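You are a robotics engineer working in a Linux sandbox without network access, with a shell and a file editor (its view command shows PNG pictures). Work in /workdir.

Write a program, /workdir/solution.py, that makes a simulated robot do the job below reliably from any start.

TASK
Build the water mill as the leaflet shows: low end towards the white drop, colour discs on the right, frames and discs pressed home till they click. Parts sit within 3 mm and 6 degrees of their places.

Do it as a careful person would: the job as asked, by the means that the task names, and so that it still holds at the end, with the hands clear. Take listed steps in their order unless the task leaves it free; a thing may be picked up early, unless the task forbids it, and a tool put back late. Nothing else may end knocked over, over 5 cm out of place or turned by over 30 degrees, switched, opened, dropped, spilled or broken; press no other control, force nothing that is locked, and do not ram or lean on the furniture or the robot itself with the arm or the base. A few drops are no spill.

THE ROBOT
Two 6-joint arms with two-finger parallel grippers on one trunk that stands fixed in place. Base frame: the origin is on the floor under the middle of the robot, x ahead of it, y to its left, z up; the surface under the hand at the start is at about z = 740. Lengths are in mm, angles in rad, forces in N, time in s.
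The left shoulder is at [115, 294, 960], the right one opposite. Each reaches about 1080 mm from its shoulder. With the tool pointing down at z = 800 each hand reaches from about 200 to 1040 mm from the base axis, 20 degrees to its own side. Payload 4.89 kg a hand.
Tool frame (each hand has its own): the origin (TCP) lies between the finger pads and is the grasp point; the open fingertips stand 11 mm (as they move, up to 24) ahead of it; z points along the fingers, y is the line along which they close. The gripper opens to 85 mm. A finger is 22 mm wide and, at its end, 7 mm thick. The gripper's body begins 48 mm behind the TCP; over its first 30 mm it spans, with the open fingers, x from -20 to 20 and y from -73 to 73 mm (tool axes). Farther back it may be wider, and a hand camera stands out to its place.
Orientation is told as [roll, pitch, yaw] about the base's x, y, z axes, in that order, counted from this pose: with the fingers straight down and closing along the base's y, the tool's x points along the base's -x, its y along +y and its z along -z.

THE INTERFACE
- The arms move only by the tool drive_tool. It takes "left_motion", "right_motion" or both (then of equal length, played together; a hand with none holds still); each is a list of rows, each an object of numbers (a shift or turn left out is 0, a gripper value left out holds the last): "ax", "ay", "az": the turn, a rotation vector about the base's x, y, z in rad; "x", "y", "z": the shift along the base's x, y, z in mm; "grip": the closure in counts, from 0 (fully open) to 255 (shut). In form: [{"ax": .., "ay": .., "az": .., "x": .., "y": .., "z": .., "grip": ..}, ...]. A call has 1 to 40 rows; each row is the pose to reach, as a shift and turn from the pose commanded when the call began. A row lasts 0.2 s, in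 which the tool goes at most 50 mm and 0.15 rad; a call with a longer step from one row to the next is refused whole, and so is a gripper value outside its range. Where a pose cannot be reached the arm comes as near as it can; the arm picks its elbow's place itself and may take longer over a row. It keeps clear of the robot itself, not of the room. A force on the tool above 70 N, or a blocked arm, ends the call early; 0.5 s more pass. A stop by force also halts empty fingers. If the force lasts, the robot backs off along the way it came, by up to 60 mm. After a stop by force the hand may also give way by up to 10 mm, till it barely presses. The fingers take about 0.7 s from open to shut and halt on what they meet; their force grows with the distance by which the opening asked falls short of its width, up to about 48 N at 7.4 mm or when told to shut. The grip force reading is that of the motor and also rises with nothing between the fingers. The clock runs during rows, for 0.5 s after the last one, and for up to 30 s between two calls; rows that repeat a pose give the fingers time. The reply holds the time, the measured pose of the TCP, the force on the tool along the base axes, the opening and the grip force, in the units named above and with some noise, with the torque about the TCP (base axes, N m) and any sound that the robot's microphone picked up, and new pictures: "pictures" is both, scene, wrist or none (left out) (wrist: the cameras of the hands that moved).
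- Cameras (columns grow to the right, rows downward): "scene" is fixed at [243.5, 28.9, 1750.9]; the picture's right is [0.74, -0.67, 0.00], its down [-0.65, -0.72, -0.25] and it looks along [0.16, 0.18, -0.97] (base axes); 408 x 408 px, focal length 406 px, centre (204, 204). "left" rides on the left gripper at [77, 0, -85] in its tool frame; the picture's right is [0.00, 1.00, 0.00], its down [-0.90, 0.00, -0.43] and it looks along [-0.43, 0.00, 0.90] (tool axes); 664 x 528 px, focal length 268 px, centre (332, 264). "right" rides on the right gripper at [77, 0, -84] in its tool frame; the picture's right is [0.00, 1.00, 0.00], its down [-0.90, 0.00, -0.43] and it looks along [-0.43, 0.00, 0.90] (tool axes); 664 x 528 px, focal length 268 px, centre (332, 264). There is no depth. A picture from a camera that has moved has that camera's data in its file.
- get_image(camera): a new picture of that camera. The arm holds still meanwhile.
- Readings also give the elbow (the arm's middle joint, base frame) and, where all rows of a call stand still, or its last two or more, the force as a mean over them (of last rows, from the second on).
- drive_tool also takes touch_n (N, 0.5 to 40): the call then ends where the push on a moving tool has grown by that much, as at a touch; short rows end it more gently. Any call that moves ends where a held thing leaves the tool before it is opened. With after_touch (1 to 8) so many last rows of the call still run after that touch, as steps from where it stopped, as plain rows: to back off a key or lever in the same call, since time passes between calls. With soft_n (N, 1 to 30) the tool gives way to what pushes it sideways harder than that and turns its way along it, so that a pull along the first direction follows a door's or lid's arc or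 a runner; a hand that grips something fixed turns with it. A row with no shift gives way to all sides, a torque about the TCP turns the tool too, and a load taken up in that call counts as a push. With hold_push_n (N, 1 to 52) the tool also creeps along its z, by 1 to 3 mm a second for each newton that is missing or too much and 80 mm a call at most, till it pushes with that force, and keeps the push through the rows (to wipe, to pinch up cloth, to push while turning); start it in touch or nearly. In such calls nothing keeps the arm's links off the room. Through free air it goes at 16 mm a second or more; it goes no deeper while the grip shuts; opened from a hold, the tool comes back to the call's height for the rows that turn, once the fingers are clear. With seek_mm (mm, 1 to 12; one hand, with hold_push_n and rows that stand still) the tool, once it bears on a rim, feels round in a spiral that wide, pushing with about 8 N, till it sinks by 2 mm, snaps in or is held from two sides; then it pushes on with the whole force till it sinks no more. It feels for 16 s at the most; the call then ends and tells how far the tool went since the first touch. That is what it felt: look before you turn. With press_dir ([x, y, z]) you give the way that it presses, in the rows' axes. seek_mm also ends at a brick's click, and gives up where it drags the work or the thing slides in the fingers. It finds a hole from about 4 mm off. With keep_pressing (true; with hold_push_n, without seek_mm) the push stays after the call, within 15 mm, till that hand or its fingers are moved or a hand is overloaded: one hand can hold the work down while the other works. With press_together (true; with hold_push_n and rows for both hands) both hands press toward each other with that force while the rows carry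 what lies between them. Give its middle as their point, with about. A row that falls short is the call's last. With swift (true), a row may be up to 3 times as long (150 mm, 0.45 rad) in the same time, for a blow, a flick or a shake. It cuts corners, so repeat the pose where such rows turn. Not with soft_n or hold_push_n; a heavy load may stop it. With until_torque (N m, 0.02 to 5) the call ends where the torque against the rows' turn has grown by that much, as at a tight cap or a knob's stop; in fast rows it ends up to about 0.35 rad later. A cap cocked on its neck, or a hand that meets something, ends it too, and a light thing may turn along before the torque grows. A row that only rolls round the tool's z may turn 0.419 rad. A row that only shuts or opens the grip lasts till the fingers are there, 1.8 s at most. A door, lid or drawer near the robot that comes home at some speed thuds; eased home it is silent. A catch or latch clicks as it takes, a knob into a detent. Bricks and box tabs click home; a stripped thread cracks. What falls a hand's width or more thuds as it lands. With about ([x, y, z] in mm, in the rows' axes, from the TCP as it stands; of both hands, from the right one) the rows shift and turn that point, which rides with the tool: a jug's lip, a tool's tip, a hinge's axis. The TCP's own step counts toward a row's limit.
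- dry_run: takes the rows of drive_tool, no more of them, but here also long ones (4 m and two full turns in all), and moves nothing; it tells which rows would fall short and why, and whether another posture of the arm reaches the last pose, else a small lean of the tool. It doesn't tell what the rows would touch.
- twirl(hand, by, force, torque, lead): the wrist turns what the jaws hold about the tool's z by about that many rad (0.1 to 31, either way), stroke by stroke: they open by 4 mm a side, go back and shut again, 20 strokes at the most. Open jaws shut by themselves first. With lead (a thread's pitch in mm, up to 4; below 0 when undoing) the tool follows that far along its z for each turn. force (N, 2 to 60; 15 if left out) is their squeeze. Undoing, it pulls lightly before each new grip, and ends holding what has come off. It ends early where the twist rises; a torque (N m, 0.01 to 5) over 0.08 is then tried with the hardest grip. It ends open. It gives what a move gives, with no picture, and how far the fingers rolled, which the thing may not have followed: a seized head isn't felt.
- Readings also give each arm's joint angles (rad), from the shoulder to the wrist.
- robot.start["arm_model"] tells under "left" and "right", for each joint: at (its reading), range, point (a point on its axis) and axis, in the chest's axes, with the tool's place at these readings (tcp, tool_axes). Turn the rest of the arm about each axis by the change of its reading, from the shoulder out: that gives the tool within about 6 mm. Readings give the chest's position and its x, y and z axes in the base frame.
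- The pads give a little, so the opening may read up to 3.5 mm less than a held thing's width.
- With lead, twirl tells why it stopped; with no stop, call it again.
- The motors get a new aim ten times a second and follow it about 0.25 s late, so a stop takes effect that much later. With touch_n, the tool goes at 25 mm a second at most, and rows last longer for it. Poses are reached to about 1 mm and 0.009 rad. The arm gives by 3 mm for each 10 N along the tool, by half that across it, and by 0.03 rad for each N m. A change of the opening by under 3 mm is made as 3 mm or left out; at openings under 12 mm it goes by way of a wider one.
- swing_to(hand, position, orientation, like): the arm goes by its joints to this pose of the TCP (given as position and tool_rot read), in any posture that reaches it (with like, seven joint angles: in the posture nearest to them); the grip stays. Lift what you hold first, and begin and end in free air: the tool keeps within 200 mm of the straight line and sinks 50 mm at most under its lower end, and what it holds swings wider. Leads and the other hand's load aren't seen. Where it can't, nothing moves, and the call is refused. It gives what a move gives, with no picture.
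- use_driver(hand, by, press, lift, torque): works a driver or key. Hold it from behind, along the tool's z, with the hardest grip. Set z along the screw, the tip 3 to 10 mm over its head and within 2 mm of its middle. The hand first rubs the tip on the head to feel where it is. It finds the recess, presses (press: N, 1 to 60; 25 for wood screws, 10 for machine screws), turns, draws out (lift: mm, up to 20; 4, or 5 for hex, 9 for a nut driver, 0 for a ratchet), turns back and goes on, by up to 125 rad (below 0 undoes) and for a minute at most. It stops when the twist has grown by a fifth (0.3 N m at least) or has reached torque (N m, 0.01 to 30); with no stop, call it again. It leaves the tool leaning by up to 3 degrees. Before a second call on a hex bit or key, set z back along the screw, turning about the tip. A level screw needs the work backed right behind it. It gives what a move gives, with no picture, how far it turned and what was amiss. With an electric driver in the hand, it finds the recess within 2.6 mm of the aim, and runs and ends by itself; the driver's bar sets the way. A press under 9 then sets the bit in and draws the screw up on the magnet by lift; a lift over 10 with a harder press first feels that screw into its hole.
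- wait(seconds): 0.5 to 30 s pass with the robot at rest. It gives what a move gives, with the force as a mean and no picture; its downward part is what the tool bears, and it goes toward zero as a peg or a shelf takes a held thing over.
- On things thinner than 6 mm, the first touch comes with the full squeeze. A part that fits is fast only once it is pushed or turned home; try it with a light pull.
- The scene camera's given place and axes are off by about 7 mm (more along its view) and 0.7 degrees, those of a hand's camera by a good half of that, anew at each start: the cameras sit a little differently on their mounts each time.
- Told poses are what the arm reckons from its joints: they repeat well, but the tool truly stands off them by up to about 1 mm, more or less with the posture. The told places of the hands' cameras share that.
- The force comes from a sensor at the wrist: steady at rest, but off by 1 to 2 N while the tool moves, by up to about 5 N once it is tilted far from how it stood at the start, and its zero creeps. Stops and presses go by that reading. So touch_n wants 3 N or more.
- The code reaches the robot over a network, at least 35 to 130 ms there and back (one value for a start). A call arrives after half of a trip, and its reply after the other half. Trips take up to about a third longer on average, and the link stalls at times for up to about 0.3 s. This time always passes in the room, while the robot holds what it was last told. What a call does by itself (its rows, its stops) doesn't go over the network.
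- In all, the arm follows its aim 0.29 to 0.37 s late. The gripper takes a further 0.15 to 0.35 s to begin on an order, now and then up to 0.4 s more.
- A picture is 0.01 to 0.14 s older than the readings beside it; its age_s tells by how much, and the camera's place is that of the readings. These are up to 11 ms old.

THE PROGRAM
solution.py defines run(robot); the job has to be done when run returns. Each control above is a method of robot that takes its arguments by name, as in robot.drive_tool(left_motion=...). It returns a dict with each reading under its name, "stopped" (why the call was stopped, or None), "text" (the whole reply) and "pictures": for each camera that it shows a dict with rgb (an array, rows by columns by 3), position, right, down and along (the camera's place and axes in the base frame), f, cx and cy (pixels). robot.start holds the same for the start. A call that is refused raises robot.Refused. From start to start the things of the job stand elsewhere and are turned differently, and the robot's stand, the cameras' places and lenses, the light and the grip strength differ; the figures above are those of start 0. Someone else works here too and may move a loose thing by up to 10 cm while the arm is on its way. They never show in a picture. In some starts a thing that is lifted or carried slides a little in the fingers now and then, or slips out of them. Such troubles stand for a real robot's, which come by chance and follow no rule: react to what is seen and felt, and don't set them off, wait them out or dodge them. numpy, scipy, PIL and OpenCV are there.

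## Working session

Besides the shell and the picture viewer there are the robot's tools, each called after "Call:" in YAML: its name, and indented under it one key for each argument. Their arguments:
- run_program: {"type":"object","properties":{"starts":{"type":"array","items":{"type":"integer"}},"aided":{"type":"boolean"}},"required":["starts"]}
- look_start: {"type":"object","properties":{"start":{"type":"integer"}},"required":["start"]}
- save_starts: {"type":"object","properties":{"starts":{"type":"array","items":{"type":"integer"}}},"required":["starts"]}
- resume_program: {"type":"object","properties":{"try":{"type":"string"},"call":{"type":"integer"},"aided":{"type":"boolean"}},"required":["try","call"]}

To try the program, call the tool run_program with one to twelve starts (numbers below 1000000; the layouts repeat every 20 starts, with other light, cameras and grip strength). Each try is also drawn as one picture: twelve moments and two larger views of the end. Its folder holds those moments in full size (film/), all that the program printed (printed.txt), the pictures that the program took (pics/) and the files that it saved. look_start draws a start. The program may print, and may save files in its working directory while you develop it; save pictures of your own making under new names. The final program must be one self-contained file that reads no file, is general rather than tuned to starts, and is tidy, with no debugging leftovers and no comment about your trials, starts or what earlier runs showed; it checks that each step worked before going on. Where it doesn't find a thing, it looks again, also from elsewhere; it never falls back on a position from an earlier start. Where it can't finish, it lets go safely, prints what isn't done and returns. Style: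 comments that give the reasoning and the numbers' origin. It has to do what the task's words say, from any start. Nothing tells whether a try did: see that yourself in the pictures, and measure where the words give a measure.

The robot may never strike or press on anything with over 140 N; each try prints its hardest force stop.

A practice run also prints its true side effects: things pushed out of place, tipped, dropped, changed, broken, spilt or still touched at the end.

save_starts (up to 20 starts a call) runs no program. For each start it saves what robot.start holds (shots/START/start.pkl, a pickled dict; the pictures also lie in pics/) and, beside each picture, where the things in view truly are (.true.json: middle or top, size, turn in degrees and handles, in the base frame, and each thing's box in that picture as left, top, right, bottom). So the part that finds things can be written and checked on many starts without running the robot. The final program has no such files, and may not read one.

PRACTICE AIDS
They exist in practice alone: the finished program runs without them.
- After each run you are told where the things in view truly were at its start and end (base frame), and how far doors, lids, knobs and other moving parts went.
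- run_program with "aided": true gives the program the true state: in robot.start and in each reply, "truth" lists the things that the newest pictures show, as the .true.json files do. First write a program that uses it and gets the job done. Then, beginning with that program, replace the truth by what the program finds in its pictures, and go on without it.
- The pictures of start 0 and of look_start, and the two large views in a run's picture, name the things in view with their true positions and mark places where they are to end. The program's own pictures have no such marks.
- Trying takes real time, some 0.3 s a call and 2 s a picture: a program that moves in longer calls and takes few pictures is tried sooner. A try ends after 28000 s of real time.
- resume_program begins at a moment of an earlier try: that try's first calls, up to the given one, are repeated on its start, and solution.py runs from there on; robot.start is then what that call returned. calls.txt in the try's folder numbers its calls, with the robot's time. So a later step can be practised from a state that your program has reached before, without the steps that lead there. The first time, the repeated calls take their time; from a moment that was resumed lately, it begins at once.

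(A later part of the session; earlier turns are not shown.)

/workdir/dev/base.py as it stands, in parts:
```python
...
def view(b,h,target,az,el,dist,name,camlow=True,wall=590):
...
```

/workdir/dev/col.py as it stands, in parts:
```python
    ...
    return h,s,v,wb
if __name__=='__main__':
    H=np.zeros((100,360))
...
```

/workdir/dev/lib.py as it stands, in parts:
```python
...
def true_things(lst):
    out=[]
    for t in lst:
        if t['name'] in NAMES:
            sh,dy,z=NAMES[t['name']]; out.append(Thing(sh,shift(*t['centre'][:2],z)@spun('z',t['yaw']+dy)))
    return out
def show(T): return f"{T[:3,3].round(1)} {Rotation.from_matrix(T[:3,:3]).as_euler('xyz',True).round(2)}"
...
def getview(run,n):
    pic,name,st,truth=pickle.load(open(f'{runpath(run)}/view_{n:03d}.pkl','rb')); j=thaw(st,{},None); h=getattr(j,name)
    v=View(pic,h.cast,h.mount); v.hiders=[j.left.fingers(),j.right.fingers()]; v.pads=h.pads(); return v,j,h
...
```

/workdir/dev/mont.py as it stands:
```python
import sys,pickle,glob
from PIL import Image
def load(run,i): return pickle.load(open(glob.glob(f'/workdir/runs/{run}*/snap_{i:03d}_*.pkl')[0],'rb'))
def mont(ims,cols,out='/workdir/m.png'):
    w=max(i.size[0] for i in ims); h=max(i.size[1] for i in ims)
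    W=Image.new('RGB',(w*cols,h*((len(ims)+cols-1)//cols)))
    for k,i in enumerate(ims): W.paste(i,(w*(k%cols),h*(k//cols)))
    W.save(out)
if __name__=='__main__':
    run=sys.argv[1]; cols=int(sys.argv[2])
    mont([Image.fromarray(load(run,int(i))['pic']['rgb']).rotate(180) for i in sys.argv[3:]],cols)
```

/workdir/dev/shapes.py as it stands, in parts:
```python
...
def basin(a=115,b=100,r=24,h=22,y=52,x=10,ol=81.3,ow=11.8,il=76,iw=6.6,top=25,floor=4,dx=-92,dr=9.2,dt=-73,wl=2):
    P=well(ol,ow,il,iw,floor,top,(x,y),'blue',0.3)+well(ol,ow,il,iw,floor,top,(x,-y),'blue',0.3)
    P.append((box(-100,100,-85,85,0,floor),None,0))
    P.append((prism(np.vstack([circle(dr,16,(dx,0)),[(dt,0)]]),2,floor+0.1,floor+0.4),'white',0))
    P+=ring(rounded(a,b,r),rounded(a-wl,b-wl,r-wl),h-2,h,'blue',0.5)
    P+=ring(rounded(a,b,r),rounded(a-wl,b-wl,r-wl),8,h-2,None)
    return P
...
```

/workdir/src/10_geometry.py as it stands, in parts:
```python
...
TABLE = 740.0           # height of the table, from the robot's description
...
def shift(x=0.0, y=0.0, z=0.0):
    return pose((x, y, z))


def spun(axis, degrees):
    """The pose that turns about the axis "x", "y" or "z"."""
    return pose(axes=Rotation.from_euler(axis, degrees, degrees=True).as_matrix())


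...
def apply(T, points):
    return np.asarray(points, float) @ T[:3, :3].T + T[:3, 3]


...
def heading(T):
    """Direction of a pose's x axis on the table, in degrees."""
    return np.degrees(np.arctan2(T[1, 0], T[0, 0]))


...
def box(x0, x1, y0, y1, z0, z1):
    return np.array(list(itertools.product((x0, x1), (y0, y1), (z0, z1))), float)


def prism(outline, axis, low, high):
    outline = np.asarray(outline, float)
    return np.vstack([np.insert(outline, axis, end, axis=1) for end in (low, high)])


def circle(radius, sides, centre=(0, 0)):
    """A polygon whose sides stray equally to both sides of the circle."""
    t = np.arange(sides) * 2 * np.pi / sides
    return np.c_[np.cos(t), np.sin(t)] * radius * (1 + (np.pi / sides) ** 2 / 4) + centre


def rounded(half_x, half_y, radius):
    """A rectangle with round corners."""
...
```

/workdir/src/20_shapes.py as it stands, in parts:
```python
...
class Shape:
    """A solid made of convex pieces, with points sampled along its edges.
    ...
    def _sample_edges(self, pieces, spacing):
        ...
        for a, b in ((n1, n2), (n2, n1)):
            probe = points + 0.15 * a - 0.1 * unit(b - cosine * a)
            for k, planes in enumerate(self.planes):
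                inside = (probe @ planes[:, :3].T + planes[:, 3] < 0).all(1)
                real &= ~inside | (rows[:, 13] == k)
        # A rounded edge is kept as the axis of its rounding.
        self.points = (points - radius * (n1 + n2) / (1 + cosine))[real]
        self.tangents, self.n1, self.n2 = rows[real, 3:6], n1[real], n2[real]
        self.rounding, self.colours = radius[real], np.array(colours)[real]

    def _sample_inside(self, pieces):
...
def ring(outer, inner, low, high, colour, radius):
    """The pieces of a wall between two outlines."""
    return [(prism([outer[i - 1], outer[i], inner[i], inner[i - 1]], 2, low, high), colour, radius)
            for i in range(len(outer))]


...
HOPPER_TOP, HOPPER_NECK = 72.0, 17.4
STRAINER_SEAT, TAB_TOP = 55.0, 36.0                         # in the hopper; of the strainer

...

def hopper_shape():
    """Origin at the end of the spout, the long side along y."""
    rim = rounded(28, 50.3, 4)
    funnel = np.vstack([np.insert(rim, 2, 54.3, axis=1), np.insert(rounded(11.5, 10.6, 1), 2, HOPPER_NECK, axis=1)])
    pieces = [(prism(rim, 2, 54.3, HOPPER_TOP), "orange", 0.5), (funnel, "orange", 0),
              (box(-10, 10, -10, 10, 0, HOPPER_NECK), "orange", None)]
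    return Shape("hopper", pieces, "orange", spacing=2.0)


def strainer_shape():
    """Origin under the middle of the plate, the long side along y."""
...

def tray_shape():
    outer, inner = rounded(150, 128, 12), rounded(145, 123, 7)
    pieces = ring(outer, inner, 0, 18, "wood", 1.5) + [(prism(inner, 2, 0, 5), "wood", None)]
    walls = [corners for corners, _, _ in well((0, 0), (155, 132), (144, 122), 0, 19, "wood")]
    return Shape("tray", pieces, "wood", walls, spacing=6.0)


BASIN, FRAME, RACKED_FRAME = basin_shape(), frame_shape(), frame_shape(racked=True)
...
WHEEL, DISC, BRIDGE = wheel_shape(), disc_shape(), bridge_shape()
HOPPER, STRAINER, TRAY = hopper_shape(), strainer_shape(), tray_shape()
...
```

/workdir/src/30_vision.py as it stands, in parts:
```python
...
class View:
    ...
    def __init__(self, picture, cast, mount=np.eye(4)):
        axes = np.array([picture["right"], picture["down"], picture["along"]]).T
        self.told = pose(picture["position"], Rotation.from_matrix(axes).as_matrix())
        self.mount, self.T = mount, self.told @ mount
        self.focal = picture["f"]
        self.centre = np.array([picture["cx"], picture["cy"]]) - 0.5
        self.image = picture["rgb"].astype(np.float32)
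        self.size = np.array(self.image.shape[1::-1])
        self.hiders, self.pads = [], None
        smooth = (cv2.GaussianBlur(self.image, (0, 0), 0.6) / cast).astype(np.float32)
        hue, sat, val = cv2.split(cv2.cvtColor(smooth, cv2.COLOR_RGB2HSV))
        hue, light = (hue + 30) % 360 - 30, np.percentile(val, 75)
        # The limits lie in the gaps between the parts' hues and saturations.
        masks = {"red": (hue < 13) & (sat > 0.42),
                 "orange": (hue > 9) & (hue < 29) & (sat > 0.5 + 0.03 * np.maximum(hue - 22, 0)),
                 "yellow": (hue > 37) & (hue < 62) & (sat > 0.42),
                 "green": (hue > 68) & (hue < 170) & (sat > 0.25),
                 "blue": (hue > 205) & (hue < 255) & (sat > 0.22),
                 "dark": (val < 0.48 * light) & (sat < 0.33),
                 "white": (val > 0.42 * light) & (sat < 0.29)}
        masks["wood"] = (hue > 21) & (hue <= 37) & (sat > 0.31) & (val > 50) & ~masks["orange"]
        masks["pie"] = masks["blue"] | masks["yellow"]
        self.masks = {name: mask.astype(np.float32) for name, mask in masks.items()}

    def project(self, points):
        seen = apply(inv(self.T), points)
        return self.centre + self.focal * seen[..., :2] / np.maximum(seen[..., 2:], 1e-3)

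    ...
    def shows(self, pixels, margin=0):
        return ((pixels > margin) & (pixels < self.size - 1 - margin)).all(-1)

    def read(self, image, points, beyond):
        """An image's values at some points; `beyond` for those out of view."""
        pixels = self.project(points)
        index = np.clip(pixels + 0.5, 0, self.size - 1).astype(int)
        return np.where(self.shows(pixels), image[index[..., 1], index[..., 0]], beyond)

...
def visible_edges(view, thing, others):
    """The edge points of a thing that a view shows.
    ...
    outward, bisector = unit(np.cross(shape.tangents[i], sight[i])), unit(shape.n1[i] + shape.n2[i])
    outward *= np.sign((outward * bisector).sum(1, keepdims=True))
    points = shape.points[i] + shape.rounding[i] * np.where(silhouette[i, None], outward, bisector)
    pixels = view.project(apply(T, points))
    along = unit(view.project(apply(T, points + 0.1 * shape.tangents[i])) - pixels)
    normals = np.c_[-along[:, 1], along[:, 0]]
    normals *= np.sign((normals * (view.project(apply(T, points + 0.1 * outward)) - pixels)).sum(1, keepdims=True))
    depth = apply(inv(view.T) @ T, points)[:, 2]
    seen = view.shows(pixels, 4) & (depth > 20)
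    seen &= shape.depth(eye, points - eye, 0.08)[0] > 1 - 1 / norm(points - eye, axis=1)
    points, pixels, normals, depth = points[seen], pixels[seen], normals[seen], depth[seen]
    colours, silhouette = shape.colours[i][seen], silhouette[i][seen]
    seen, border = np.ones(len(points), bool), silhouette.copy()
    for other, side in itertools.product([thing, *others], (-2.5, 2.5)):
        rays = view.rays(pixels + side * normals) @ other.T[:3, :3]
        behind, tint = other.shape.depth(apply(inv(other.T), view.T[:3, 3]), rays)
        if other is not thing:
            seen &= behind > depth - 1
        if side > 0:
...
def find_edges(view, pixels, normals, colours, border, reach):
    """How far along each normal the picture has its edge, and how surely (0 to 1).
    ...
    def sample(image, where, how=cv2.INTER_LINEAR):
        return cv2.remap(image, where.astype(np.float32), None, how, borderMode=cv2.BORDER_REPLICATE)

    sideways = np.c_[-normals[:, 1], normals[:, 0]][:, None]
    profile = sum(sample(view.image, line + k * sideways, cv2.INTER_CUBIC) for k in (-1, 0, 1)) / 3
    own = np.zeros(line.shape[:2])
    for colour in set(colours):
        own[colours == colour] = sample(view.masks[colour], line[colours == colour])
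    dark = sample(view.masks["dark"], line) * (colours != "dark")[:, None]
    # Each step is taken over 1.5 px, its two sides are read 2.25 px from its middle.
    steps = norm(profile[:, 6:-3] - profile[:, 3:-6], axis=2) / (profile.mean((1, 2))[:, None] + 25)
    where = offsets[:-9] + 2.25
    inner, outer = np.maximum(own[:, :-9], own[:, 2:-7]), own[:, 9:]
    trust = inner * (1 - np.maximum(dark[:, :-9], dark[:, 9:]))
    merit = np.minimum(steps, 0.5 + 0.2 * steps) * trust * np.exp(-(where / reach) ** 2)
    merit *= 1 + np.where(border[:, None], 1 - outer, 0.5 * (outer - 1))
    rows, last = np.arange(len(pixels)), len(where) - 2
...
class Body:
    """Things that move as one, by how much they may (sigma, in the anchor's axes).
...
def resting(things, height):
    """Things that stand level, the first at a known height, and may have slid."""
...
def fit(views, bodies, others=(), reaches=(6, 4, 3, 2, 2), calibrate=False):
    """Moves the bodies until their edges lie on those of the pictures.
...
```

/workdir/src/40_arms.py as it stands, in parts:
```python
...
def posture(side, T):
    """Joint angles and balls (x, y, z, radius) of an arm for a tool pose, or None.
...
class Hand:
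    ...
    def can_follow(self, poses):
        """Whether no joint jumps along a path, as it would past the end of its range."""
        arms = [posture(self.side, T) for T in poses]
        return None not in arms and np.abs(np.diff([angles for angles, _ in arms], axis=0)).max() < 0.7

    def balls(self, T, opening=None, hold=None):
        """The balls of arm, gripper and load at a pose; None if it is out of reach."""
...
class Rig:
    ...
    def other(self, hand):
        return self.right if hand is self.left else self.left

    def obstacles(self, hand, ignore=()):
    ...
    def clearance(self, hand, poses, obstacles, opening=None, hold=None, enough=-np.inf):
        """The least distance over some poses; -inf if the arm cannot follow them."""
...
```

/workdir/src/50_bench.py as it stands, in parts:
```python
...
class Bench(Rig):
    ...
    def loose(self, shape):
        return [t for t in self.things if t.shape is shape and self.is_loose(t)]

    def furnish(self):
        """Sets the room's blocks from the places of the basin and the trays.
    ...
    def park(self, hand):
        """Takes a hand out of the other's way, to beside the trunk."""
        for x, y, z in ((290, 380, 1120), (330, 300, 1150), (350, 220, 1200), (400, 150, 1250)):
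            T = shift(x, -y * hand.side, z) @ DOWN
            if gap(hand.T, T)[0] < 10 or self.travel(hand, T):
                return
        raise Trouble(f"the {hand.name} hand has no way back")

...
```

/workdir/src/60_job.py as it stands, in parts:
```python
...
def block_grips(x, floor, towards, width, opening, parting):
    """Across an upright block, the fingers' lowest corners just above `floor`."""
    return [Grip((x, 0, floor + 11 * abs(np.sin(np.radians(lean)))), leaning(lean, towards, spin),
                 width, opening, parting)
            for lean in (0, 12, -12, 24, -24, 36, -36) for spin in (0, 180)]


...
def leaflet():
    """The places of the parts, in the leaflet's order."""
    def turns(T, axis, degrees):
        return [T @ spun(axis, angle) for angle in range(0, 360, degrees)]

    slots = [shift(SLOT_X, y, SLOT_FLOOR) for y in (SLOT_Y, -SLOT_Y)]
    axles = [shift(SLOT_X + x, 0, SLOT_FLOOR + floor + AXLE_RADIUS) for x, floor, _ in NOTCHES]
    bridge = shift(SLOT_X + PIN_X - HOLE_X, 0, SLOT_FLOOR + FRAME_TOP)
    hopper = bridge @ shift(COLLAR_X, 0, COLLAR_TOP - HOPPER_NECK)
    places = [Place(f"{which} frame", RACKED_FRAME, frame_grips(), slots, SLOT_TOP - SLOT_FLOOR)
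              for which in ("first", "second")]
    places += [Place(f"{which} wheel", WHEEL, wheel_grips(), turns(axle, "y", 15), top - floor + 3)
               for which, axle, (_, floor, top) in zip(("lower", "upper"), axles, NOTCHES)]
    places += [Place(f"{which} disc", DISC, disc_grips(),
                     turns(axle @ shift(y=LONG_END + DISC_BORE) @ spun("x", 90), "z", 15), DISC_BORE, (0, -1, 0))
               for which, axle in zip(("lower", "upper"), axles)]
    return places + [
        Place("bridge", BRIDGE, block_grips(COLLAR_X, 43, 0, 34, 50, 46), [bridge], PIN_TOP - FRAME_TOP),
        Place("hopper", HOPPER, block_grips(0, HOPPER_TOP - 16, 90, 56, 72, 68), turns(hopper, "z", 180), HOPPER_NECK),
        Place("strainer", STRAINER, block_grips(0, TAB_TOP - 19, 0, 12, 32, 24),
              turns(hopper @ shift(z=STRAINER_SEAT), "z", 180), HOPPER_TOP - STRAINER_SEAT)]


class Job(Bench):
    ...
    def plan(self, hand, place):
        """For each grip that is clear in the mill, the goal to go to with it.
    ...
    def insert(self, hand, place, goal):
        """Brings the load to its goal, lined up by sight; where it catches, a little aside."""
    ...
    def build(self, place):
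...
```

```bash
cd /workdir && python3 - <<'E'
p='src/20_shapes.py'; s=open(p).read()
a=s.index("def hopper_shape"); b=s.index("def tray_shape")
s=s[:a]+'''def hopper_shape(hx=28,hy=50,cr=4,sh=54,er=0.5,w=2):
    """Origin at the end of the spout, the long side along y."""
    rim = rounded(hx, hy, cr)
    funnel = np.vstack([np.insert(rim, 2, sh, axis=1), np.insert(rounded(11.5, 10.6, 1), 2, HOPPER_NECK, axis=1)])
    pieces = ring(rim, rounded(hx-w, hy-w, cr-w), sh, HOPPER_TOP, "orange", er)
    pieces += [(funnel, "orange", 0), (box(-10, 10, -10, 10, 0, HOPPER_NECK), "orange", None)]
    return Shape("hopper", pieces, "orange", spacing=2.0)


def strainer_shape():
    """Origin under the middle of the plate, the long side along y."""
    plate, tab = prism(rounded(24.5, 46.5, 4), 2, 0, 3), box(-13, 13, -7, 7, 3, TAB_TOP)
    holes = [(prism(circle(2, 8, centre), 2, 3.16, 3.2), "hole", 0)
             for centre in itertools.product((-15, -5, 5, 15), (-38, -27, -16, 16, 27, 38))]
    return Shape("strainer", [(plate, "white", 0.3), (tab, "white", None)] + holes, "white", [plate, tab], spacing=2.0)


'''+s[b:]
s=s.replace("STRAINER_SEAT, TAB_TOP = 55.0, 36.0 ","STRAINER_SEAT, TAB_TOP = 56.0, 36.0 ")
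s=s.replace('''        self.rounding, self.colours = radius[real], np.array(colours)[real]
''','''        self.rounding, self.colours = radius[real], np.array(colours)[real]
''')
open(p,'w').write(s)
p='src/30_vision.py'; s=open(p).read()
s=s.replace('''        masks["pie"] = masks["blue"] | masks["yellow"]
''','''        masks["pie"] = masks["blue"] | masks["yellow"]
        masks["hole"] = val < 0.7 * cv2.morphologyEx(val, cv2.MORPH_CLOSE, np.ones((15, 15), np.uint8))
''')
s=s.replace('''    seen = view.shows(pixels, 4) & (depth > 20)
''','''    seen = view.shows(pixels, 4) & (depth > 20)
    seen &= (shape.colours[i] != "hole") | (depth < view.focal)     # further off they blur
''')
s=s.replace('''(colours != "dark")[:, None]''','''~np.isin(colours, ("dark", "hole"))[:, None]''')
open(p,'w').write(s)
p='src/60_job.py'; s=open(p).read()
s=s.replace("block_grips(0, TAB_TOP - 19, 0, 12, 32, 24)","block_grips(0, TAB_TOP - 19, 0, 14, 34, 26)")
open(p,'w').write(s)
E
cat >> dev/lib.py <<'E'
def residuals(v,t,others,key=None):
    P,n,c,s,b=visible_edges(v,t,[o for o in others if o is not t]+v.hiders); W=apply(t.T,P)
    m,su=find_edges(v,v.project(W),n,c,b,2); d=apply(inv(v.T),W)[:,2]; mm=m*d/v.focal
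    G={}
    for p,x,w,sl,nn,cc in zip(P,mm,su,s,n,c): G.setdefault(key(p,sl,nn,cc),[]).append((x,w))
    for k in sorted(G):
        a=np.array(G[k]); ok=a[:,1]>0.15
        if len(a)>=5: print('     ',k,len(a),ok.sum(),round(np.median(a[ok,0]),2) if ok.any() else None)
E
cat > /tmp/a.py <<'E'
exec(open('/workdir/dev/lib.py').read())
for n in (203,210,212,215,217,220,225,230,233):
    v,j,h=getview(20,n)
    t=[t for t in j.things if t.shape.name=='strainer'][0]
    if n==233: t.T=j.basin.T@shift(7,0,262)
    b=Body([t],t.T,(4,4,4,.1,.1,.1)); mill=[m for m in j.mill if m is not t]
    t0=time.time(); fit([v],[b]+([resting(mill,TABLE)] if n>205 else []),j.things,(8,6,4,3,2,2))
    print('  ',n,round(b.support,2),b.count,show(t.T) if n<205 else show(inv(j.basin.T)@t.T), show(inv(h.T)@t.T),round(time.time()-t0,1))
for run,n in ((20,185),(20,192),(20,197),(20,200),(20,233),(19,203)):
    v,j,h=getview(run,n)
    t=[t for t in j.things if t.shape.name=='hopper'][0]
    b=Body([t],t.T,(4,4,4,.05,.05,.05)); mill=[m for m in j.mill if m is not t]
    fit([v],[b]+([resting(mill,TABLE)] if n>190 else []),j.things,(6,4,3,2,2,2))
    print('  ',n,round(b.support,2),show(t.T) if n<190 else show(inv(j.basin.T)@t.T), (inv(h.T)@t.T)[:3,3].round(1))
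    if n in(185,197,200): residuals(v,t,j.things,lambda p,sl,nn,c:(int(round(p[2]/9)*9),'x%+d'%round(p[0]) if abs(p[1])<45 else 'y%+d'%round(p[1]) if abs(p[0])<23 else 'corner',bool(sl)))
E
python3 /tmp/a.py
```

```text
   203 0.92 344 [ 409.  -159.3  746.5] [ 0.17 -1.01  2.5 ] [15.5  0.6 85.3] [-179.81  -11.08  179.91] 0.0
   210 0.8 245 [  6.    1.1 298.6] [-0.38 -1.4  -0.1 ] [ 4.7  0.2 43.2] [-179.97  -11.15  179.84] 0.3
   212 0.75 230 [  7.8  -0.3 282.4] [-0.01  1.13  0.04] [ 4.8  0.1 43.1] [-179.86  -11.2   179.73] 0.3
   215 0.88 208 [  9.4   0.2 263.3] [0.03 2.57 0.02] [ 4.7  0.1 44.1] [179.97 -11.66 179.82] 0.3
   217 0.8 242 [  5.9  -0.5 281.2] [-0.12  4.95  0.02] [ 4.6  0.3 43.2] [-179.94  -11.06  179.71] 0.3
   220 0.88 207 [  9.3   0.2 263.3] [0.22 2.38 0.13] [ 4.6 -0.2 43.8] [179.89 -11.59 179.81] 0.3
   225 0.92 206 [  8.9   0.7 263. ] [-0.37  1.26 -0.07] [ 4.6 -0.3 44.1] [179.75 -11.55 179.82] 0.3
   230 0.9 207 [  8.9  -0.6 263. ] [-0.02  0.76  0.06] [ 4.4 -0.1 43.8] [179.95 -11.58 179.7 ] 0.3
   233 0.96 288 [  7.3  -0.7 263.5] [ 0.14 -1.05  0.24] [14.  -0.4 87.9] [-179.79   -9.61  179.4 ] 0.3
   185 0.98 [410.2 -29.6 748.8] [-0.32 -1.13 -0.8 ] [  1.5  -0.5 120.3]
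      (54, 'corner', True) 6 6 -0.37
      (54, 'y-50', True) 22 22 0.02
      (72, 'corner', False) 20 13 -0.06
      (72, 'corner', True) 24 24 -0.24
      (72, 'x+26', False) 44 41 -0.44
      (72, 'x+28', True) 44 44 -0.19
      (72, 'x-26', False) 44 30 -0.48
      (72, 'x-28', True) 44 44 -0.07
      (72, 'y+48', False) 22 21 0.15
      (72, 'y+50', True) 22 22 -0.03
      (72, 'y-48', True) 22 22 -0.2
      (72, 'y-50', False) 22 21 -0.17
   192 0.9 [  6.9  -1.5 244.4] [ 0.15 -0.18 -0.06] [ 1.1 -0.6 76.4]
   197 0.81 [  6.9   0.6 205.8] [0.64 0.34 0.54] [-0.5 -0.3 77.6]
      (54, 'corner', True) 6 4 0.01
      (54, 'y-50', True) 22 21 0.1
      (72, 'corner', False) 21 16 0.62
      (72, 'corner', True) 24 18 -0.15
      (72, 'x+26', False) 31 21 -0.45
      (72, 'x+28', True) 28 28 -0.04
      (72, 'x-26', False) 44 36 0.13
      (72, 'x-28', True) 30 29 0.06
      (72, 'y+48', False) 22 16 1.08
      (72, 'y+50', True) 22 22 -0.06
      (72, 'y-48', True) 22 6 0.05
      (72, 'y-50', False) 22 4 -0.52
   200 0.87 [  6.1   0.3 206.6] [0.68 1.   0.8 ] [ -0.9   0.3 121.7]
      (54, 'corner', True) 5 5 0.19
      (54, 'y-50', True) 22 21 0.44
      (72, 'corner', False) 17 7 -0.09
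      (72, 'corner', True) 25 23 -0.18
      (72, 'x+26', False) 44 36 -0.27
      (72, 'x+28', True) 44 44 -0.15
      (72, 'x-26', False) 41 41 0.05
      (72, 'x-28', True) 44 44 -0.06
      (72, 'y+48', False) 22 22 -1.24
      (72, 'y+50', True) 22 22 -0.07
      (72, 'y-48', True) 22 22 0.36
      (72, 'y-50', False) 22 5 -1.07
   233 0.95 [  7.1  -0.3 207.2] [ 0.21 -0.74  0.25] [ 24.3   0.3 143.6]
   203 0.84 [  5.8   0.7 205.9] [ 0.38  0.78 -0.39] [44.1 -3.7 79.4]
```

```bash
cd /workdir && sed -i 's/prism(rounded(24.5, 46.5, 4), 2, 0, 3), box(-13, 13, -7, 7, 3, TAB_TOP)/prism(rounded(24.5, 46.5, 4), 2, 0, 4), box(-13, 13, -7, 7, 4, TAB_TOP)/; s/2, 3.16, 3.2), "hole"/2, 4.16, 4.2), "hole"/' src/20_shapes.py && cat > /tmp/a.py <<'E'
exec(open('/workdir/dev/lib.py').read())
def hs(hx=28,hy=50,cr=4,sh=54,er=0.5,crease=True):
    rim = rounded(hx, hy, cr); skin=rounded(hx-.3,hy-.3,cr-.3)
    funnel = np.vstack([np.insert(rim, 2, sh, axis=1), np.insert(rounded(11.5, 10.6, 1), 2, HOPPER_NECK, axis=1)])
    pieces = ring(rim, skin, sh, HOPPER_TOP, "orange", er)+ring(skin, rounded(hx-2,hy-2,cr-2), sh, HOPPER_TOP, "orange", None)
    pieces += [(funnel, "orange", 0), (box(-10, 10, -10, 10, 0, HOPPER_NECK), "orange", None)]
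    S=Shape("hopper", pieces, "orange", spacing=2.0); S.crease=crease; return S
_ve=visible_edges
def visible_edges(view,thing,others):
    r=_ve(view,thing,others)
    if getattr(thing.shape,'crease',True): return r
    return tuple(a[r[3]] for a in r)
V=[(n,)+getview(run,n) for run,n in ((20,185),(20,192),(20,194),(20,197),(20,200),(20,233),(19,203))]
for n,v,j,h in V:
    t=[t for t in j.things if t.shape.name=='hopper'][0]; mill=[m for m in j.mill if m is not t]
    if n>190: fit([v],[resting(mill,TABLE)],j.things)
    v.T0=v.T; t.T0=t.T
for kw in (dict(),dict(crease=False),dict(er=1,crease=False),dict(er=1,cr=5,crease=False),dict(er=1,cr=5,sh=53.5,crease=False),dict(er=1,cr=5,sh=53,crease=False),dict(er=1,cr=5,sh=55,crease=False),dict(er=1,cr=5)):
    S=hs(**kw); out=[]
    for n,v,j,h in V:
        t=[t for t in j.things if t.shape.name=='hopper'][0]; t.shape=S; t.T=t.T0
        b=Body([t],t.T,(4,4,4,.05,.05,.05)); fit([v],[b],j.things,(6,4,3,2,2,2))
        R=inv(j.basin.T)@t.T if n>190 else t.T
        e=Rotation.from_matrix(R[:3,:3]).as_euler('xyz',True)
        out.append(f"{e[0]:+.1f}/{e[1]:+.1f} y{R[1,3]:+.1f} z{R[2,3]:.1f}")
    print(kw); print('  ',' | '.join(out))
E
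python3 /tmp/a.py
```

```text
{}
   -0.2/-1.3 y-29.3 z748.4 | +0.2/-0.2 y-1.4 z243.8 | +0.0/-0.2 y+0.2 z229.0 | +0.6/+0.3 y+0.4 z205.6 | +1.8/+0.7 y+1.2 z205.7 | -0.1/+0.7 y-0.5 z206.7 | +0.4/+0.8 y+0.7 z206.3
{'crease': False}
   +0.1/-1.3 y-29.1 z748.3 | +0.3/-0.1 y-1.3 z243.8 | +0.1/-0.1 y+0.3 z228.9 | +0.7/+0.3 y+0.5 z205.6 | +2.0/+0.7 y+1.3 z205.6 | -0.2/+0.2 y-0.5 z206.7 | +0.3/+0.7 y+0.7 z206.3
{'er': 1, 'crease': False}
   +0.1/-1.2 y-29.2 z748.7 | +0.2/-0.1 y-1.6 z244.2 | +0.1/-0.1 y+0.0 z229.3 | +0.6/+0.3 y+0.2 z205.9 | +2.0/+0.7 y+1.2 z206.0 | -0.2/+0.2 y-0.6 z207.1 | +0.5/+0.7 y+0.8 z206.2
{'er': 1, 'cr': 5, 'crease': False}
   +0.2/-1.2 y-29.2 z748.7 | +0.3/-0.1 y-1.5 z244.2 | +0.1/-0.1 y+0.0 z229.3 | +0.7/+0.2 y+0.3 z206.0 | +1.9/+0.5 y+1.1 z206.1 | -0.1/-0.3 y-0.4 z207.3 | +0.7/+0.1 y+1.1 z206.1
{'er': 1, 'cr': 5, 'sh': 53.5, 'crease': False}
   +0.1/-1.2 y-29.2 z748.7 | +0.2/-0.1 y-1.5 z244.2 | +0.0/-0.1 y+0.1 z229.3 | +0.6/+0.2 y+0.3 z205.9 | +1.9/+0.5 y+1.1 z206.1 | -0.1/-0.3 y-0.4 z207.3 | +0.5/-0.2 y+1.0 z206.3
{'er': 1, 'cr': 5, 'sh': 53, 'crease': False}
   -0.0/-1.2 y-29.2 z748.7 | +0.2/-0.1 y-1.4 z244.2 | -0.0/-0.1 y+0.1 z229.3 | +0.6/+0.2 y+0.4 z205.9 | +1.8/+0.5 y+1.1 z206.1 | -0.1/-0.3 y-0.4 z207.3 | +0.4/-0.2 y+1.0 z206.5
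{'er': 1, 'cr': 5, 'sh': 55, 'crease': False}
   +0.3/-1.3 y-29.1 z748.8 | +0.4/-0.1 y-1.6 z244.2 | +0.2/-0.1 y-0.0 z229.4 | +0.8/+0.3 y+0.2 z206.0 | +2.0/+0.5 y+1.1 z206.2 | -0.1/-0.4 y-0.4 z207.3 | +0.2/+0.2 y+0.7 z206.0
{'er': 1, 'cr': 5}
   -0.2/-1.2 y-29.4 z748.8 | +0.2/-0.2 y-1.6 z244.2 | +0.0/-0.2 y-0.0 z229.4 | +0.6/+0.2 y+0.2 z206.0 | +1.8/+0.5 y+1.0 z206.2 | -0.1/+0.4 y-0.4 z207.3 | +0.6/+0.1 y+1.1 z206.1
```

```bash
cd /workdir && python3 - <<'E'
p='src/20_shapes.py'; s=open(p).read()
a=s.index("def hopper_shape"); b=s.index("def strainer_shape")
s=s[:a]+'''def hopper_shape():
    """Origin at the end of the spout, the long side along y. Its inner edges show poorly."""
    rim, skin, inner = (rounded(28 - depth, 50 - depth, 5 - depth) for depth in (0, 0.3, 2))
    funnel = np.vstack([np.insert(rim, 2, 54, axis=1), np.insert(rounded(11.5, 10.6, 1), 2, HOPPER_NECK, axis=1)])
    pieces = ring(rim, skin, 54, HOPPER_TOP, "orange", 1) + ring(skin, inner, 54, HOPPER_TOP, "orange", None)
    pieces += [(funnel, "orange", 0), (box(-10, 10, -10, 10, 0, HOPPER_NECK), "orange", None)]
    return Shape("hopper", pieces, "orange", spacing=2.0)


'''+s[b:]
open(p,'w').write(s)
E
cat > dev/mock.py <<'E'
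# offline reach check: perfect robot, true things
exec(open('/workdir/dev/lib.py').read())
import builtins
class Fake:
    class Refused(Exception): pass
    def __init__(s,st): s.start=st
class Mock(Job):
    def reachable(s,hand,poses): return True
    def drive(s,paths,grip=None,**o):
        for h,p in paths.items():
            if not o and grip is None or len(p)>2:
                c=s.clearance(h,p,s.obstacles(h),None) if False else 0
            if not h.can_follow([h.aim]+list(p)): s.log.append('!follow')
            h.T=h.aim=p[-1]; s.rowcount+=len(p)
            if grip is not None: h.opening=grip if grip or not s.width else s.width
            if h.load: h.load.T=h.T@h.hold
        s.clicks+=1
        return {'stopped':None}
    def look(s,h): return None
    def measure(s,h,*a): pass
    def refind(s,v,t): return True
    def check(s,h,t,goal): t.T=s.basin.T@goal; s.mill.append(t)
    def take(s,hand,thing,grips,*a):
        s.width=grips[0].width if grips else 0
        g=super().take(hand,thing,grips,*a); s.width=0; s.log.append(f'g{s.place.grips.index(g)}/{len(grips)}'); return g
    def poke(s,hand,p,w):
        T=super().poke(hand,p,w); s.log.append(f'{hand.name[0]}{np.degrees(np.arccos(-T[2,2])):.0f}'); return T
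def truth(n):
    out={}
    for f in glob.glob(f'/workdir/shots/{n}/pics/*.true.json'):
        for t in json.load(open(f)): out[(t['name'],tuple(t['centre']))]=t
    return list(out.values())
def setup(n):
    st=pickle.load(open(f'/workdir/shots/{n}/start.pkl','rb')); j=Mock(Fake(st)); j.log=[]; j.width=0; j.rowcount=0
    for t in true_things(truth(n)):
        if t.shape is FRAME: t.shape=RACKED_FRAME
        j.things.append(t)
    j.basin=[t for t in j.things if t.shape is BASIN][0]; j.mill=[j.basin]
    for t in j.things:
        if t.shape is TRAY: j.trays[1 if t.place[1]>j.basin.place[1] else -1]=t
    for t in j.things:
        if t.shape is WHEEL: t.T=shift(*t.place)@spun('z',heading(j.trays[-1].T))@shift(y=9)
    j.furnish(); return j
if __name__=='__main__':
    _p=print
    for n in map(int,sys.argv[1:]) if sys.argv[1:] else range(20):
        j=setup(n); t0=time.time(); print=lambda *a,**k:None
        if len(j.things)!=12: j.log.append(f'({len(j.things)} things)')
        try:
            j.park(j.right)
            for place in leaflet():
                j.place=place; j.log.append('|'); j.build(place)
        except Exception as e: j.log.append(f'FAIL {place.name}: {e!r}')
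        print=_p; print(n,j.basin.place[:2],round(heading(j.basin.T)),' '.join(j.log),j.rowcount,f'{time.time()-t0:.0f}s',flush=True)
E
(python3 dev/mock.py 0 1 2 3 4 5 6 7 8 9 > /tmp/m1.txt 2>&1 &  python3 dev/mock.py 10 11 12 13 14 15 16 17 18 19 > /tmp/m2.txt 2>&1; wait); cat /tmp/m1.txt /tmp/m2.txt
```

```text
Traceback (most recent call last):
  File "/workdir/dev/mock.py", line 47, in <module>
    j=setup(n); t0=time.time(); print=lambda *a,**k:None
  File "/workdir/dev/mock.py", line 35, in setup
    for t in true_things(truth(n)):
                         ~~~~~^^^
  File "/workdir/dev/mock.py", line 31, in truth
    for t in json.load(open(f)): out[(t['name'],tuple(t['centre']))]=t
                                      ~^^^^^^^^
TypeError: string indices must be integers, not 'str'
Traceback (most recent call last):
  File "/workdir/dev/mock.py", line 47, in <module>
    j=setup(n); t0=time.time(); print=lambda *a,**k:None
  File "/workdir/dev/mock.py", line 35, in setup
    for t in true_things(truth(n)):
                         ~~~~~^^^
  File "/workdir/dev/mock.py", line 31, in truth
    for t in json.load(open(f)): out[(t['name'],tuple(t['centre']))]=t
                                      ~^^^^^^^^
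TypeError: string indices must be integers, not 'str'
```

```bash
cd /workdir && sed -i "s/for t in json.load(open(f)): out/for t in json.load(open(f))['things']: out/" dev/mock.py && (python3 dev/mock.py 0 1 2 3 4 5 6 7 8 9 > /tmp/m1.txt 2>&1 &  python3 dev/mock.py 10 11 12 13 14 15 16 17 18 19 > /tmp/m2.txt 2>&1; wait); cat /tmp/m1.txt /tmp/m2.txt
```

```text
0 [511. 165.] -1 | g0/8 | g0/8 | g0/14 | g0/14 | g4/72 l40 r40 | g10/72 l40 r32 | g0/12 | g0/14 | g0/14 989 4s
1 [552. 149.] -175 | g0/8 | g0/8 | g0/14 | g1/14 | FAIL lower disc: Trouble('the disc is out of reach') 434 3s
2 [621. 365.] -2 | g0/8 | g0/8 | g0/14 | g0/14 | g2/72 l40 r40 | g3/72 l40 r40 | g0/10 | g0/14 | g0/14 1017 2s
3 [576. 363.] -2 | g0/8 | g0/8 | g0/14 | g0/14 | g4/24 l40 r40 | g6/72 l40 r40 | g0/11 | g0/14 | g0/14 1003 3s
4 [568. 155.] 0 | g0/8 | g0/8 | g0/14 | g0/14 | g0/72 l32 r40 | g6/72 l32 r32 | g0/12 | g0/14 | g0/14 974 4s
5 [518. 155.] 0 | g0/8 | g2/8 | g0/14 | g0/14 | g2/24 l32 r40 | g8/72 l32 r40 | g0/12 | g0/14 | g0/14 984 2s
6 [750. 197.] -5 | g0/8 | g2/8 | g0/7 | g3/7 | g0/24 l32 r40 | g2/72 l32 r40 | g0/5 | g0/14 | g2/10 991 5s
7 [491. 226.] 2 | g0/8 | g0/8 | g0/14 | g0/14 | g60/72 l40 r40 | g18/72 l40 r25 | g0/10 | g0/14 | g0/14 1001 6s
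8 [450. 143.] 3 | g0/8 | g2/8 | g0/14 | g0/14 | g60/72 FAIL lower disc: Trouble("there is no way to the lower disc's place") 379 1s
9 [526. 151.] -1 | g0/8 | g0/8 | g0/14 | g0/14 | g4/72 l40 r40 | g10/72 l40 r32 | g0/12 | g0/14 | g0/14 990 3s
10 [604. 153.] 2 | g0/8 | g0/8 | g0/14 | g0/14 | g2/72 l40 r40 | g6/72 l40 r40 | g0/12 | g0/14 | g0/14 999 3s
11 [616. 354.] 1 | g0/8 | g0/8 | g0/7 | g0/7 | g4/24 l40 r40 | g6/72 l40 r32 | g0/6 | g0/14 | g0/12 1007 3s
12 [560. 207.] -4 | g0/8 | g0/8 | g0/7 | g0/7 | g4/72 l40 r40 | g10/72 l40 r32 | g0/6 | g0/14 | g0/12 993 2s
13 [638. 358.] 7 | g0/8 | g0/8 | g0/7 | g0/7 | g4/72 l40 FAIL lower disc: Trouble('the right hand cannot get at the axle') 480 3s
14 [735. 357.] -3 (11 things) | FAIL first frame: Trouble('the frame is out of reach') 12 0s
15 [687. 301.] 7 | g0/8 | g0/8 | g0/7 | g0/7 | g0/72 l40 r25 | g4/72 l40 FAIL upper disc: Trouble('the right hand cannot get at the axle') 683 5s
16 [555. 205.] 3 | g0/8 | g0/8 | g0/14 | g0/14 | g4/72 l40 r40 | g8/72 l32 r32 | g0/11 | g0/14 | g0/14 992 5s
17 [418. 255.] 0 | g0/8 | g0/8 | g0/6 | g0/7 | g60/72 FAIL lower disc: Trouble("there is no way to the lower disc's place") 389 2s
18 [537. 165.] -5 | g0/8 | g0/8 | g0/14 | g0/14 | g30/72 l32 r40 | g10/72 l32 r32 | g0/9 | g0/14 | g0/14 979 5s
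19 [394. 146.] -5 | g0/8 | g0/8 | g0/14 | g0/14 | FAIL lower disc: Trouble('the disc is out of reach') 350 2s
```

```bash
cd /workdir && sed -i "s/        if t.shape is FRAME: t.shape=RACKED_FRAME/        if t.shape is FRAME: t.shape=RACKED_FRAME\n        if t.shape is DISC: t.T=shift(*t.place)/" dev/mock.py && cat >> dev/lib.py <<'E'
def why(j,h,T,opening,ignore=()):
    a=posture(h.side,T)
    if a is None: return 'IK'
    b=h.balls(T,opening)
    if b is None: return f'roll{a[0][5]:.1f}'
    best=[]
    def d(planes): 
        x=(b[:,:3]@planes[:,:3].T+planes[:,3]).max(1)-b[:,3]; return x.min(),x.argmin()
    for k,p in enumerate(j.room): best.append((*d(p),f'room{k}'))
    for t in j.things:
        if t is not h.load and t not in ignore:
            for p in t.shape.blocks: best.append((*d(p@inv(t.T)),t.shape.name))
    o=j.other(h); ob=o.balls(o.T); x=norm(b[:,None,:3]-ob[:,:3],axis=2)-b[:,3:]-ob[:,3]; best.append((x.min(),x.min(1).argmin(),'arm'))
    c,k,nm=min(best); part=['upper','elbow','fore','w1','w2','w3','body','cam','finger','load'][np.searchsorted([7,10,19,23,26,31,32,34,52],k,side='right')]
    return f'{c:.0f}:{part}-{nm}'
E
cat > /tmp/a.py <<'E'
__name__='x'
exec(open('/workdir/dev/mock.py').read())
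_p=print
def upto(n,k):
    global print
    j=setup(n); print=lambda *a,**k:None; j.park(j.right)
    for place in leaflet()[:k]: j.place=place; j.build(place)
    print=_p; return j
for n in (19,17,8,1):
    j=upto(n,4); h=j.left; P=leaflet()[4]; d=min(j.loose(DISC),key=lambda t:norm(t.place[:2])); print('==',n,d.place,j.basin.place,len(j.plan(h,P)))
    for lean in (55,48,40):
        gs=[g for g in P.grips if abs(np.degrees(np.arccos(-g.T[2,2]))-lean)<1]; gs.sort(key=lambda g:np.arctan2(g.T[1,2],g.T[0,2]))
        print(lean,[f"{np.degrees(np.arctan2(g.T[1,2],g.T[0,2])):.0f}={why(j,h,d.T@g.T,64,[d])}" for g in gs[::2]])
        g=gs[0]; goals=sorted(P.goals,key=lambda G:(G@g.T)[2,2])[:7]; print('    place',[why(j,h,j.basin.T@G@g.T,60) for G in goals])
E
python3 /tmp/a.py
```

```text
== 19 [292. 369. 745.] [394. 146. 740.] 24
55 ['-165=-24:w1-room1', '-135=-85:w1-room1', '-105=IK', '-75=IK', '-45=IK', '-15=IK', '15=IK', '45=IK', '75=IK', '105=-9:w2-wheel', '135=-31:w3-frame', '165=-9:body-bridge']
    place ['11:cam-hopper', '9:cam-hopper', '9:cam-hopper', '6:cam-hopper', '6:cam-hopper', '0:cam-hopper', '-6:w1-room4']
48 ['-165=-15:w1-room1', '-135=-66:w1-room1', '-105=IK', '-75=IK', '-45=IK', '-15=IK', '15=IK', '45=IK', '75=IK', '105=IK', '135=-11:w2-wheel', '165=-1:body-bridge']
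    place ['-6:cam-hopper', '-7:cam-hopper', '-7:cam-hopper', '-8:cam-hopper', '-8:cam-hopper', '-7:cam-hopper', 'roll3.1']
40 ['-165=-4:w1-room1', '-135=IK', '-105=IK', '-75=IK', '-45=IK', '-15=IK', '15=IK', '45=IK', '75=IK', '105=IK', '135=4:finger-bridge', '165=7:body-bridge']
    place ['-21:cam-hopper', '-21:cam-hopper', '-20:cam-hopper', '-21:cam-hopper', 'roll3.0', 'roll-3.0', '-21:cam-hopper']
== 17 [315. 468. 745.] [418. 255. 740.] 72
55 ['-165=-9:body-bridge', '-135=-57:w1-room1', '-105=-70:w1-room1', '-75=IK', '-45=IK', '-15=IK', '15=IK', '45=IK', '75=IK', '105=IK', '135=-35:w2-frame', '165=-9:body-bridge']
    place ['11:finger-frame', '11:finger-frame', '10:cam-hopper', '11:finger-frame', '2:finger-hopper', '-5:finger-hopper', '5:w1-room4']
48 ['-165=-1:body-bridge', '-135=-36:w1-room1', '-105=-44:w1-room1', '-75=IK', '-45=IK', '-15=IK', '15=IK', '45=IK', '75=IK', '105=IK', '135=-20:w2-frame', '165=-1:body-bridge']
    place ['11:finger-frame', '11:finger-frame', '6:finger-hopper', '11:finger-frame', '-5:finger-hopper', '8:w1-room4', '-12:finger-hopper']
40 ['-165=7:body-bridge', '-135=-10:w1-room1', '-105=IK', '-75=IK', '-45=IK', '-15=IK', '15=IK', '45=IK', '75=IK', '105=IK', '135=IK', '165=7:body-bridge']
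    place ['9:finger-hopper', '11:finger-frame', '1:finger-hopper', '11:finger-frame', '-13:finger-hopper', 'roll3.1', '11:finger-frame']
== 8 [424. 363. 745.] [450. 143. 740.] 72
55 ['-165=-36:w1-room1', '-135=-108:w1-room1', '-105=-132:w1-room1', '-75=IK', '-45=IK', '-15=IK', '15=IK', '45=IK', '75=-6:w3-frame', '105=-53:w3-wheel', '135=-17:w3-frame', '165=-20:w3-room4']
    place ['11:cam-hopper', '11:finger-frame', '9:cam-hopper', '11:finger-frame', '4:finger-hopper', '0:cam-hopper', '-24:w1-room4']
48 ['-165=-29:w1-room1', '-135=-91:w1-room1', '-105=-110:w1-room1', '-75=IK', '-45=IK', '-15=IK', '15=IK', '45=IK', '75=4:finger-tray', '105=-35:w3-frame', '135=-13:w2-frame', '165=-14:w3-room4']
    place ['7:cam-hopper', '11:finger-frame', '3:cam-hopper', '11:finger-frame', '-3:finger-hopper', '-22:w1-room4', 'roll3.1']
40 ['-165=-20:w1-room1', '-135=-70:w1-room1', '-105=-86:w1-room1', '-75=IK', '-45=IK', '-15=IK', '15=IK', '45=IK', '75=6:finger-tray', '105=-14:w2-frame', '135=-0:w2-frame', '165=-6:w3-room4']
    place ['7:cam-hopper', '7:cam-hopper', '4:finger-hopper', '7:cam-hopper', 'roll3.0', 'roll-3.0', '-17:w1-room4']
== 1 [532. 375. 745.] [552. 149. 740.] 48
55 ['-165=-19:w1-room1', '-135=-95:w1-room1', '-105=-125:w1-room1', '-75=-97:w1-room1', '-45=IK', '-15=IK', '15=IK', '45=1:finger-tray', '75=-45:w3-frame', '105=-32:w2-wheel', '135=-20:w3-room4', '165=-14:w3-room4']
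    place ['11:finger-frame', '11:finger-frame', '11:finger-frame', '11:finger-frame', '11:finger-frame', '7:w3-room4', '11:finger-frame']
48 ['-165=-12:w1-room1', '-135=-78:w1-room1', '-105=-104:w1-room1', '-75=-81:w1-room1', '-45=IK', '-15=IK', '15=IK', '45=4:finger-tray', '75=-35:w2-frame', '105=-15:w3-frame', '135=-3:w2-room4', '165=-8:w2-room4']
    place ['11:finger-frame', '11:finger-frame', '11:finger-frame', '11:finger-frame', '4:w1-room1', '11:finger-frame', '-4:w1-room1']
40 ['-165=-3:w1-room1', '-135=-58:w1-room1', '-105=-80:w1-room1', '-75=-62:w1-room1', '-45=IK', '-15=IK', '15=IK', '45=6:finger-tray', '75=-10:w2-frame', '105=-12:w3-frame', '135=3:finger-bridge', '165=-0:w3-room4']
    place ['0:w1-room1', '7:w1-room1', '-7:w1-room1', '11:finger-frame', '-15:w1-room1', '-23:w1-room1', '11:finger-frame']
```

```bash
cd /workdir && cat > /tmp/a.py <<'E'
__name__='x'
exec(open('/workdir/dev/mock.py').read())
j=setup(14)
for t in j.things: print(t.shape.name,show(t.T))
j.park(j.right); h=j.left; P=leaflet()[0]
for f in j.loose(RACKED_FRAME): print([why(j,h,f.T@g.T,29.5,[f]) for g in P.grips])
print([why(j,h,j.basin.T@P.goals[0]@g.T,29.5) for g in P.grips], j.wall)
j=setup(1)
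for t in j.things: print(t.shape.name,show(t.T))
E
python3 /tmp/a.py; grep -n "^14\|start 14" all.txt | cut -c1-900 | head -5
```

```text
basin [735. 357. 740.] [ 0.  0. -3.]
wheel [768.8 101.  787. ] [0. 0. 1.]
wheel [668.8  99.  787. ] [0. 0. 1.]
bridge [751. 548. 745.] [ 0.  0. 89.]
hopper [570. 161. 748.] [0. 0. 1.]
strainer [575.  31. 745.] [0. 0. 4.]
frame [755. 704. 749.] [ 0.  0. -1.]
disc [612. 669. 745.] [0. 0. 0.]
frame [754. 647. 749.] [ 0.  0. -1.]
disc [611. 569. 745.] [0. 0. 0.]
tray [676.  98. 740.] [0. 0. 1.]
['-31:finger-room1', '-162:w1-room2', '-32:finger-room1', '-180:w1-room2', '-32:finger-room1', '-198:w1-room2', '-32:finger-room1', '-223:w1-room2']
['-31:finger-room1', '-114:w1-room2', '-32:finger-room1', '-132:w1-room2', '-32:finger-room1', '-150:w1-room2', '-32:finger-room1', '-174:w1-room2']
['72:finger-room6', '17:cam-room1', '77:finger-room6', '7:cam-room1', '81:finger-room6', '-3:cam-room1', '82:finger-room6', '-18:cam-room1'] 578.4230889601237
basin [552. 149. 740.] [   0.    0. -175.]
wheel [ 692.5 -114.   787. ] [0. 0. 3.]
wheel [ 592.5 -119.   787. ] [0. 0. 3.]
bridge [672. 363. 745.] [ 0.  0. 93.]
hopper [492. -61. 748.] [0. 0. 3.]
strainer [ 502. -191.  745.] [0. 0. 6.]
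frame [666. 519. 749.] [0. 0. 3.]
disc [526. 475. 745.] [0. 0. 0.]
frame [669. 462. 749.] [0. 0. 3.]
disc [532. 375. 745.] [0. 0. 0.]
tray [ 601. -120.  740.] [0. 0. 3.]
tray [624. 425. 740.] [0. 0. 3.]
```

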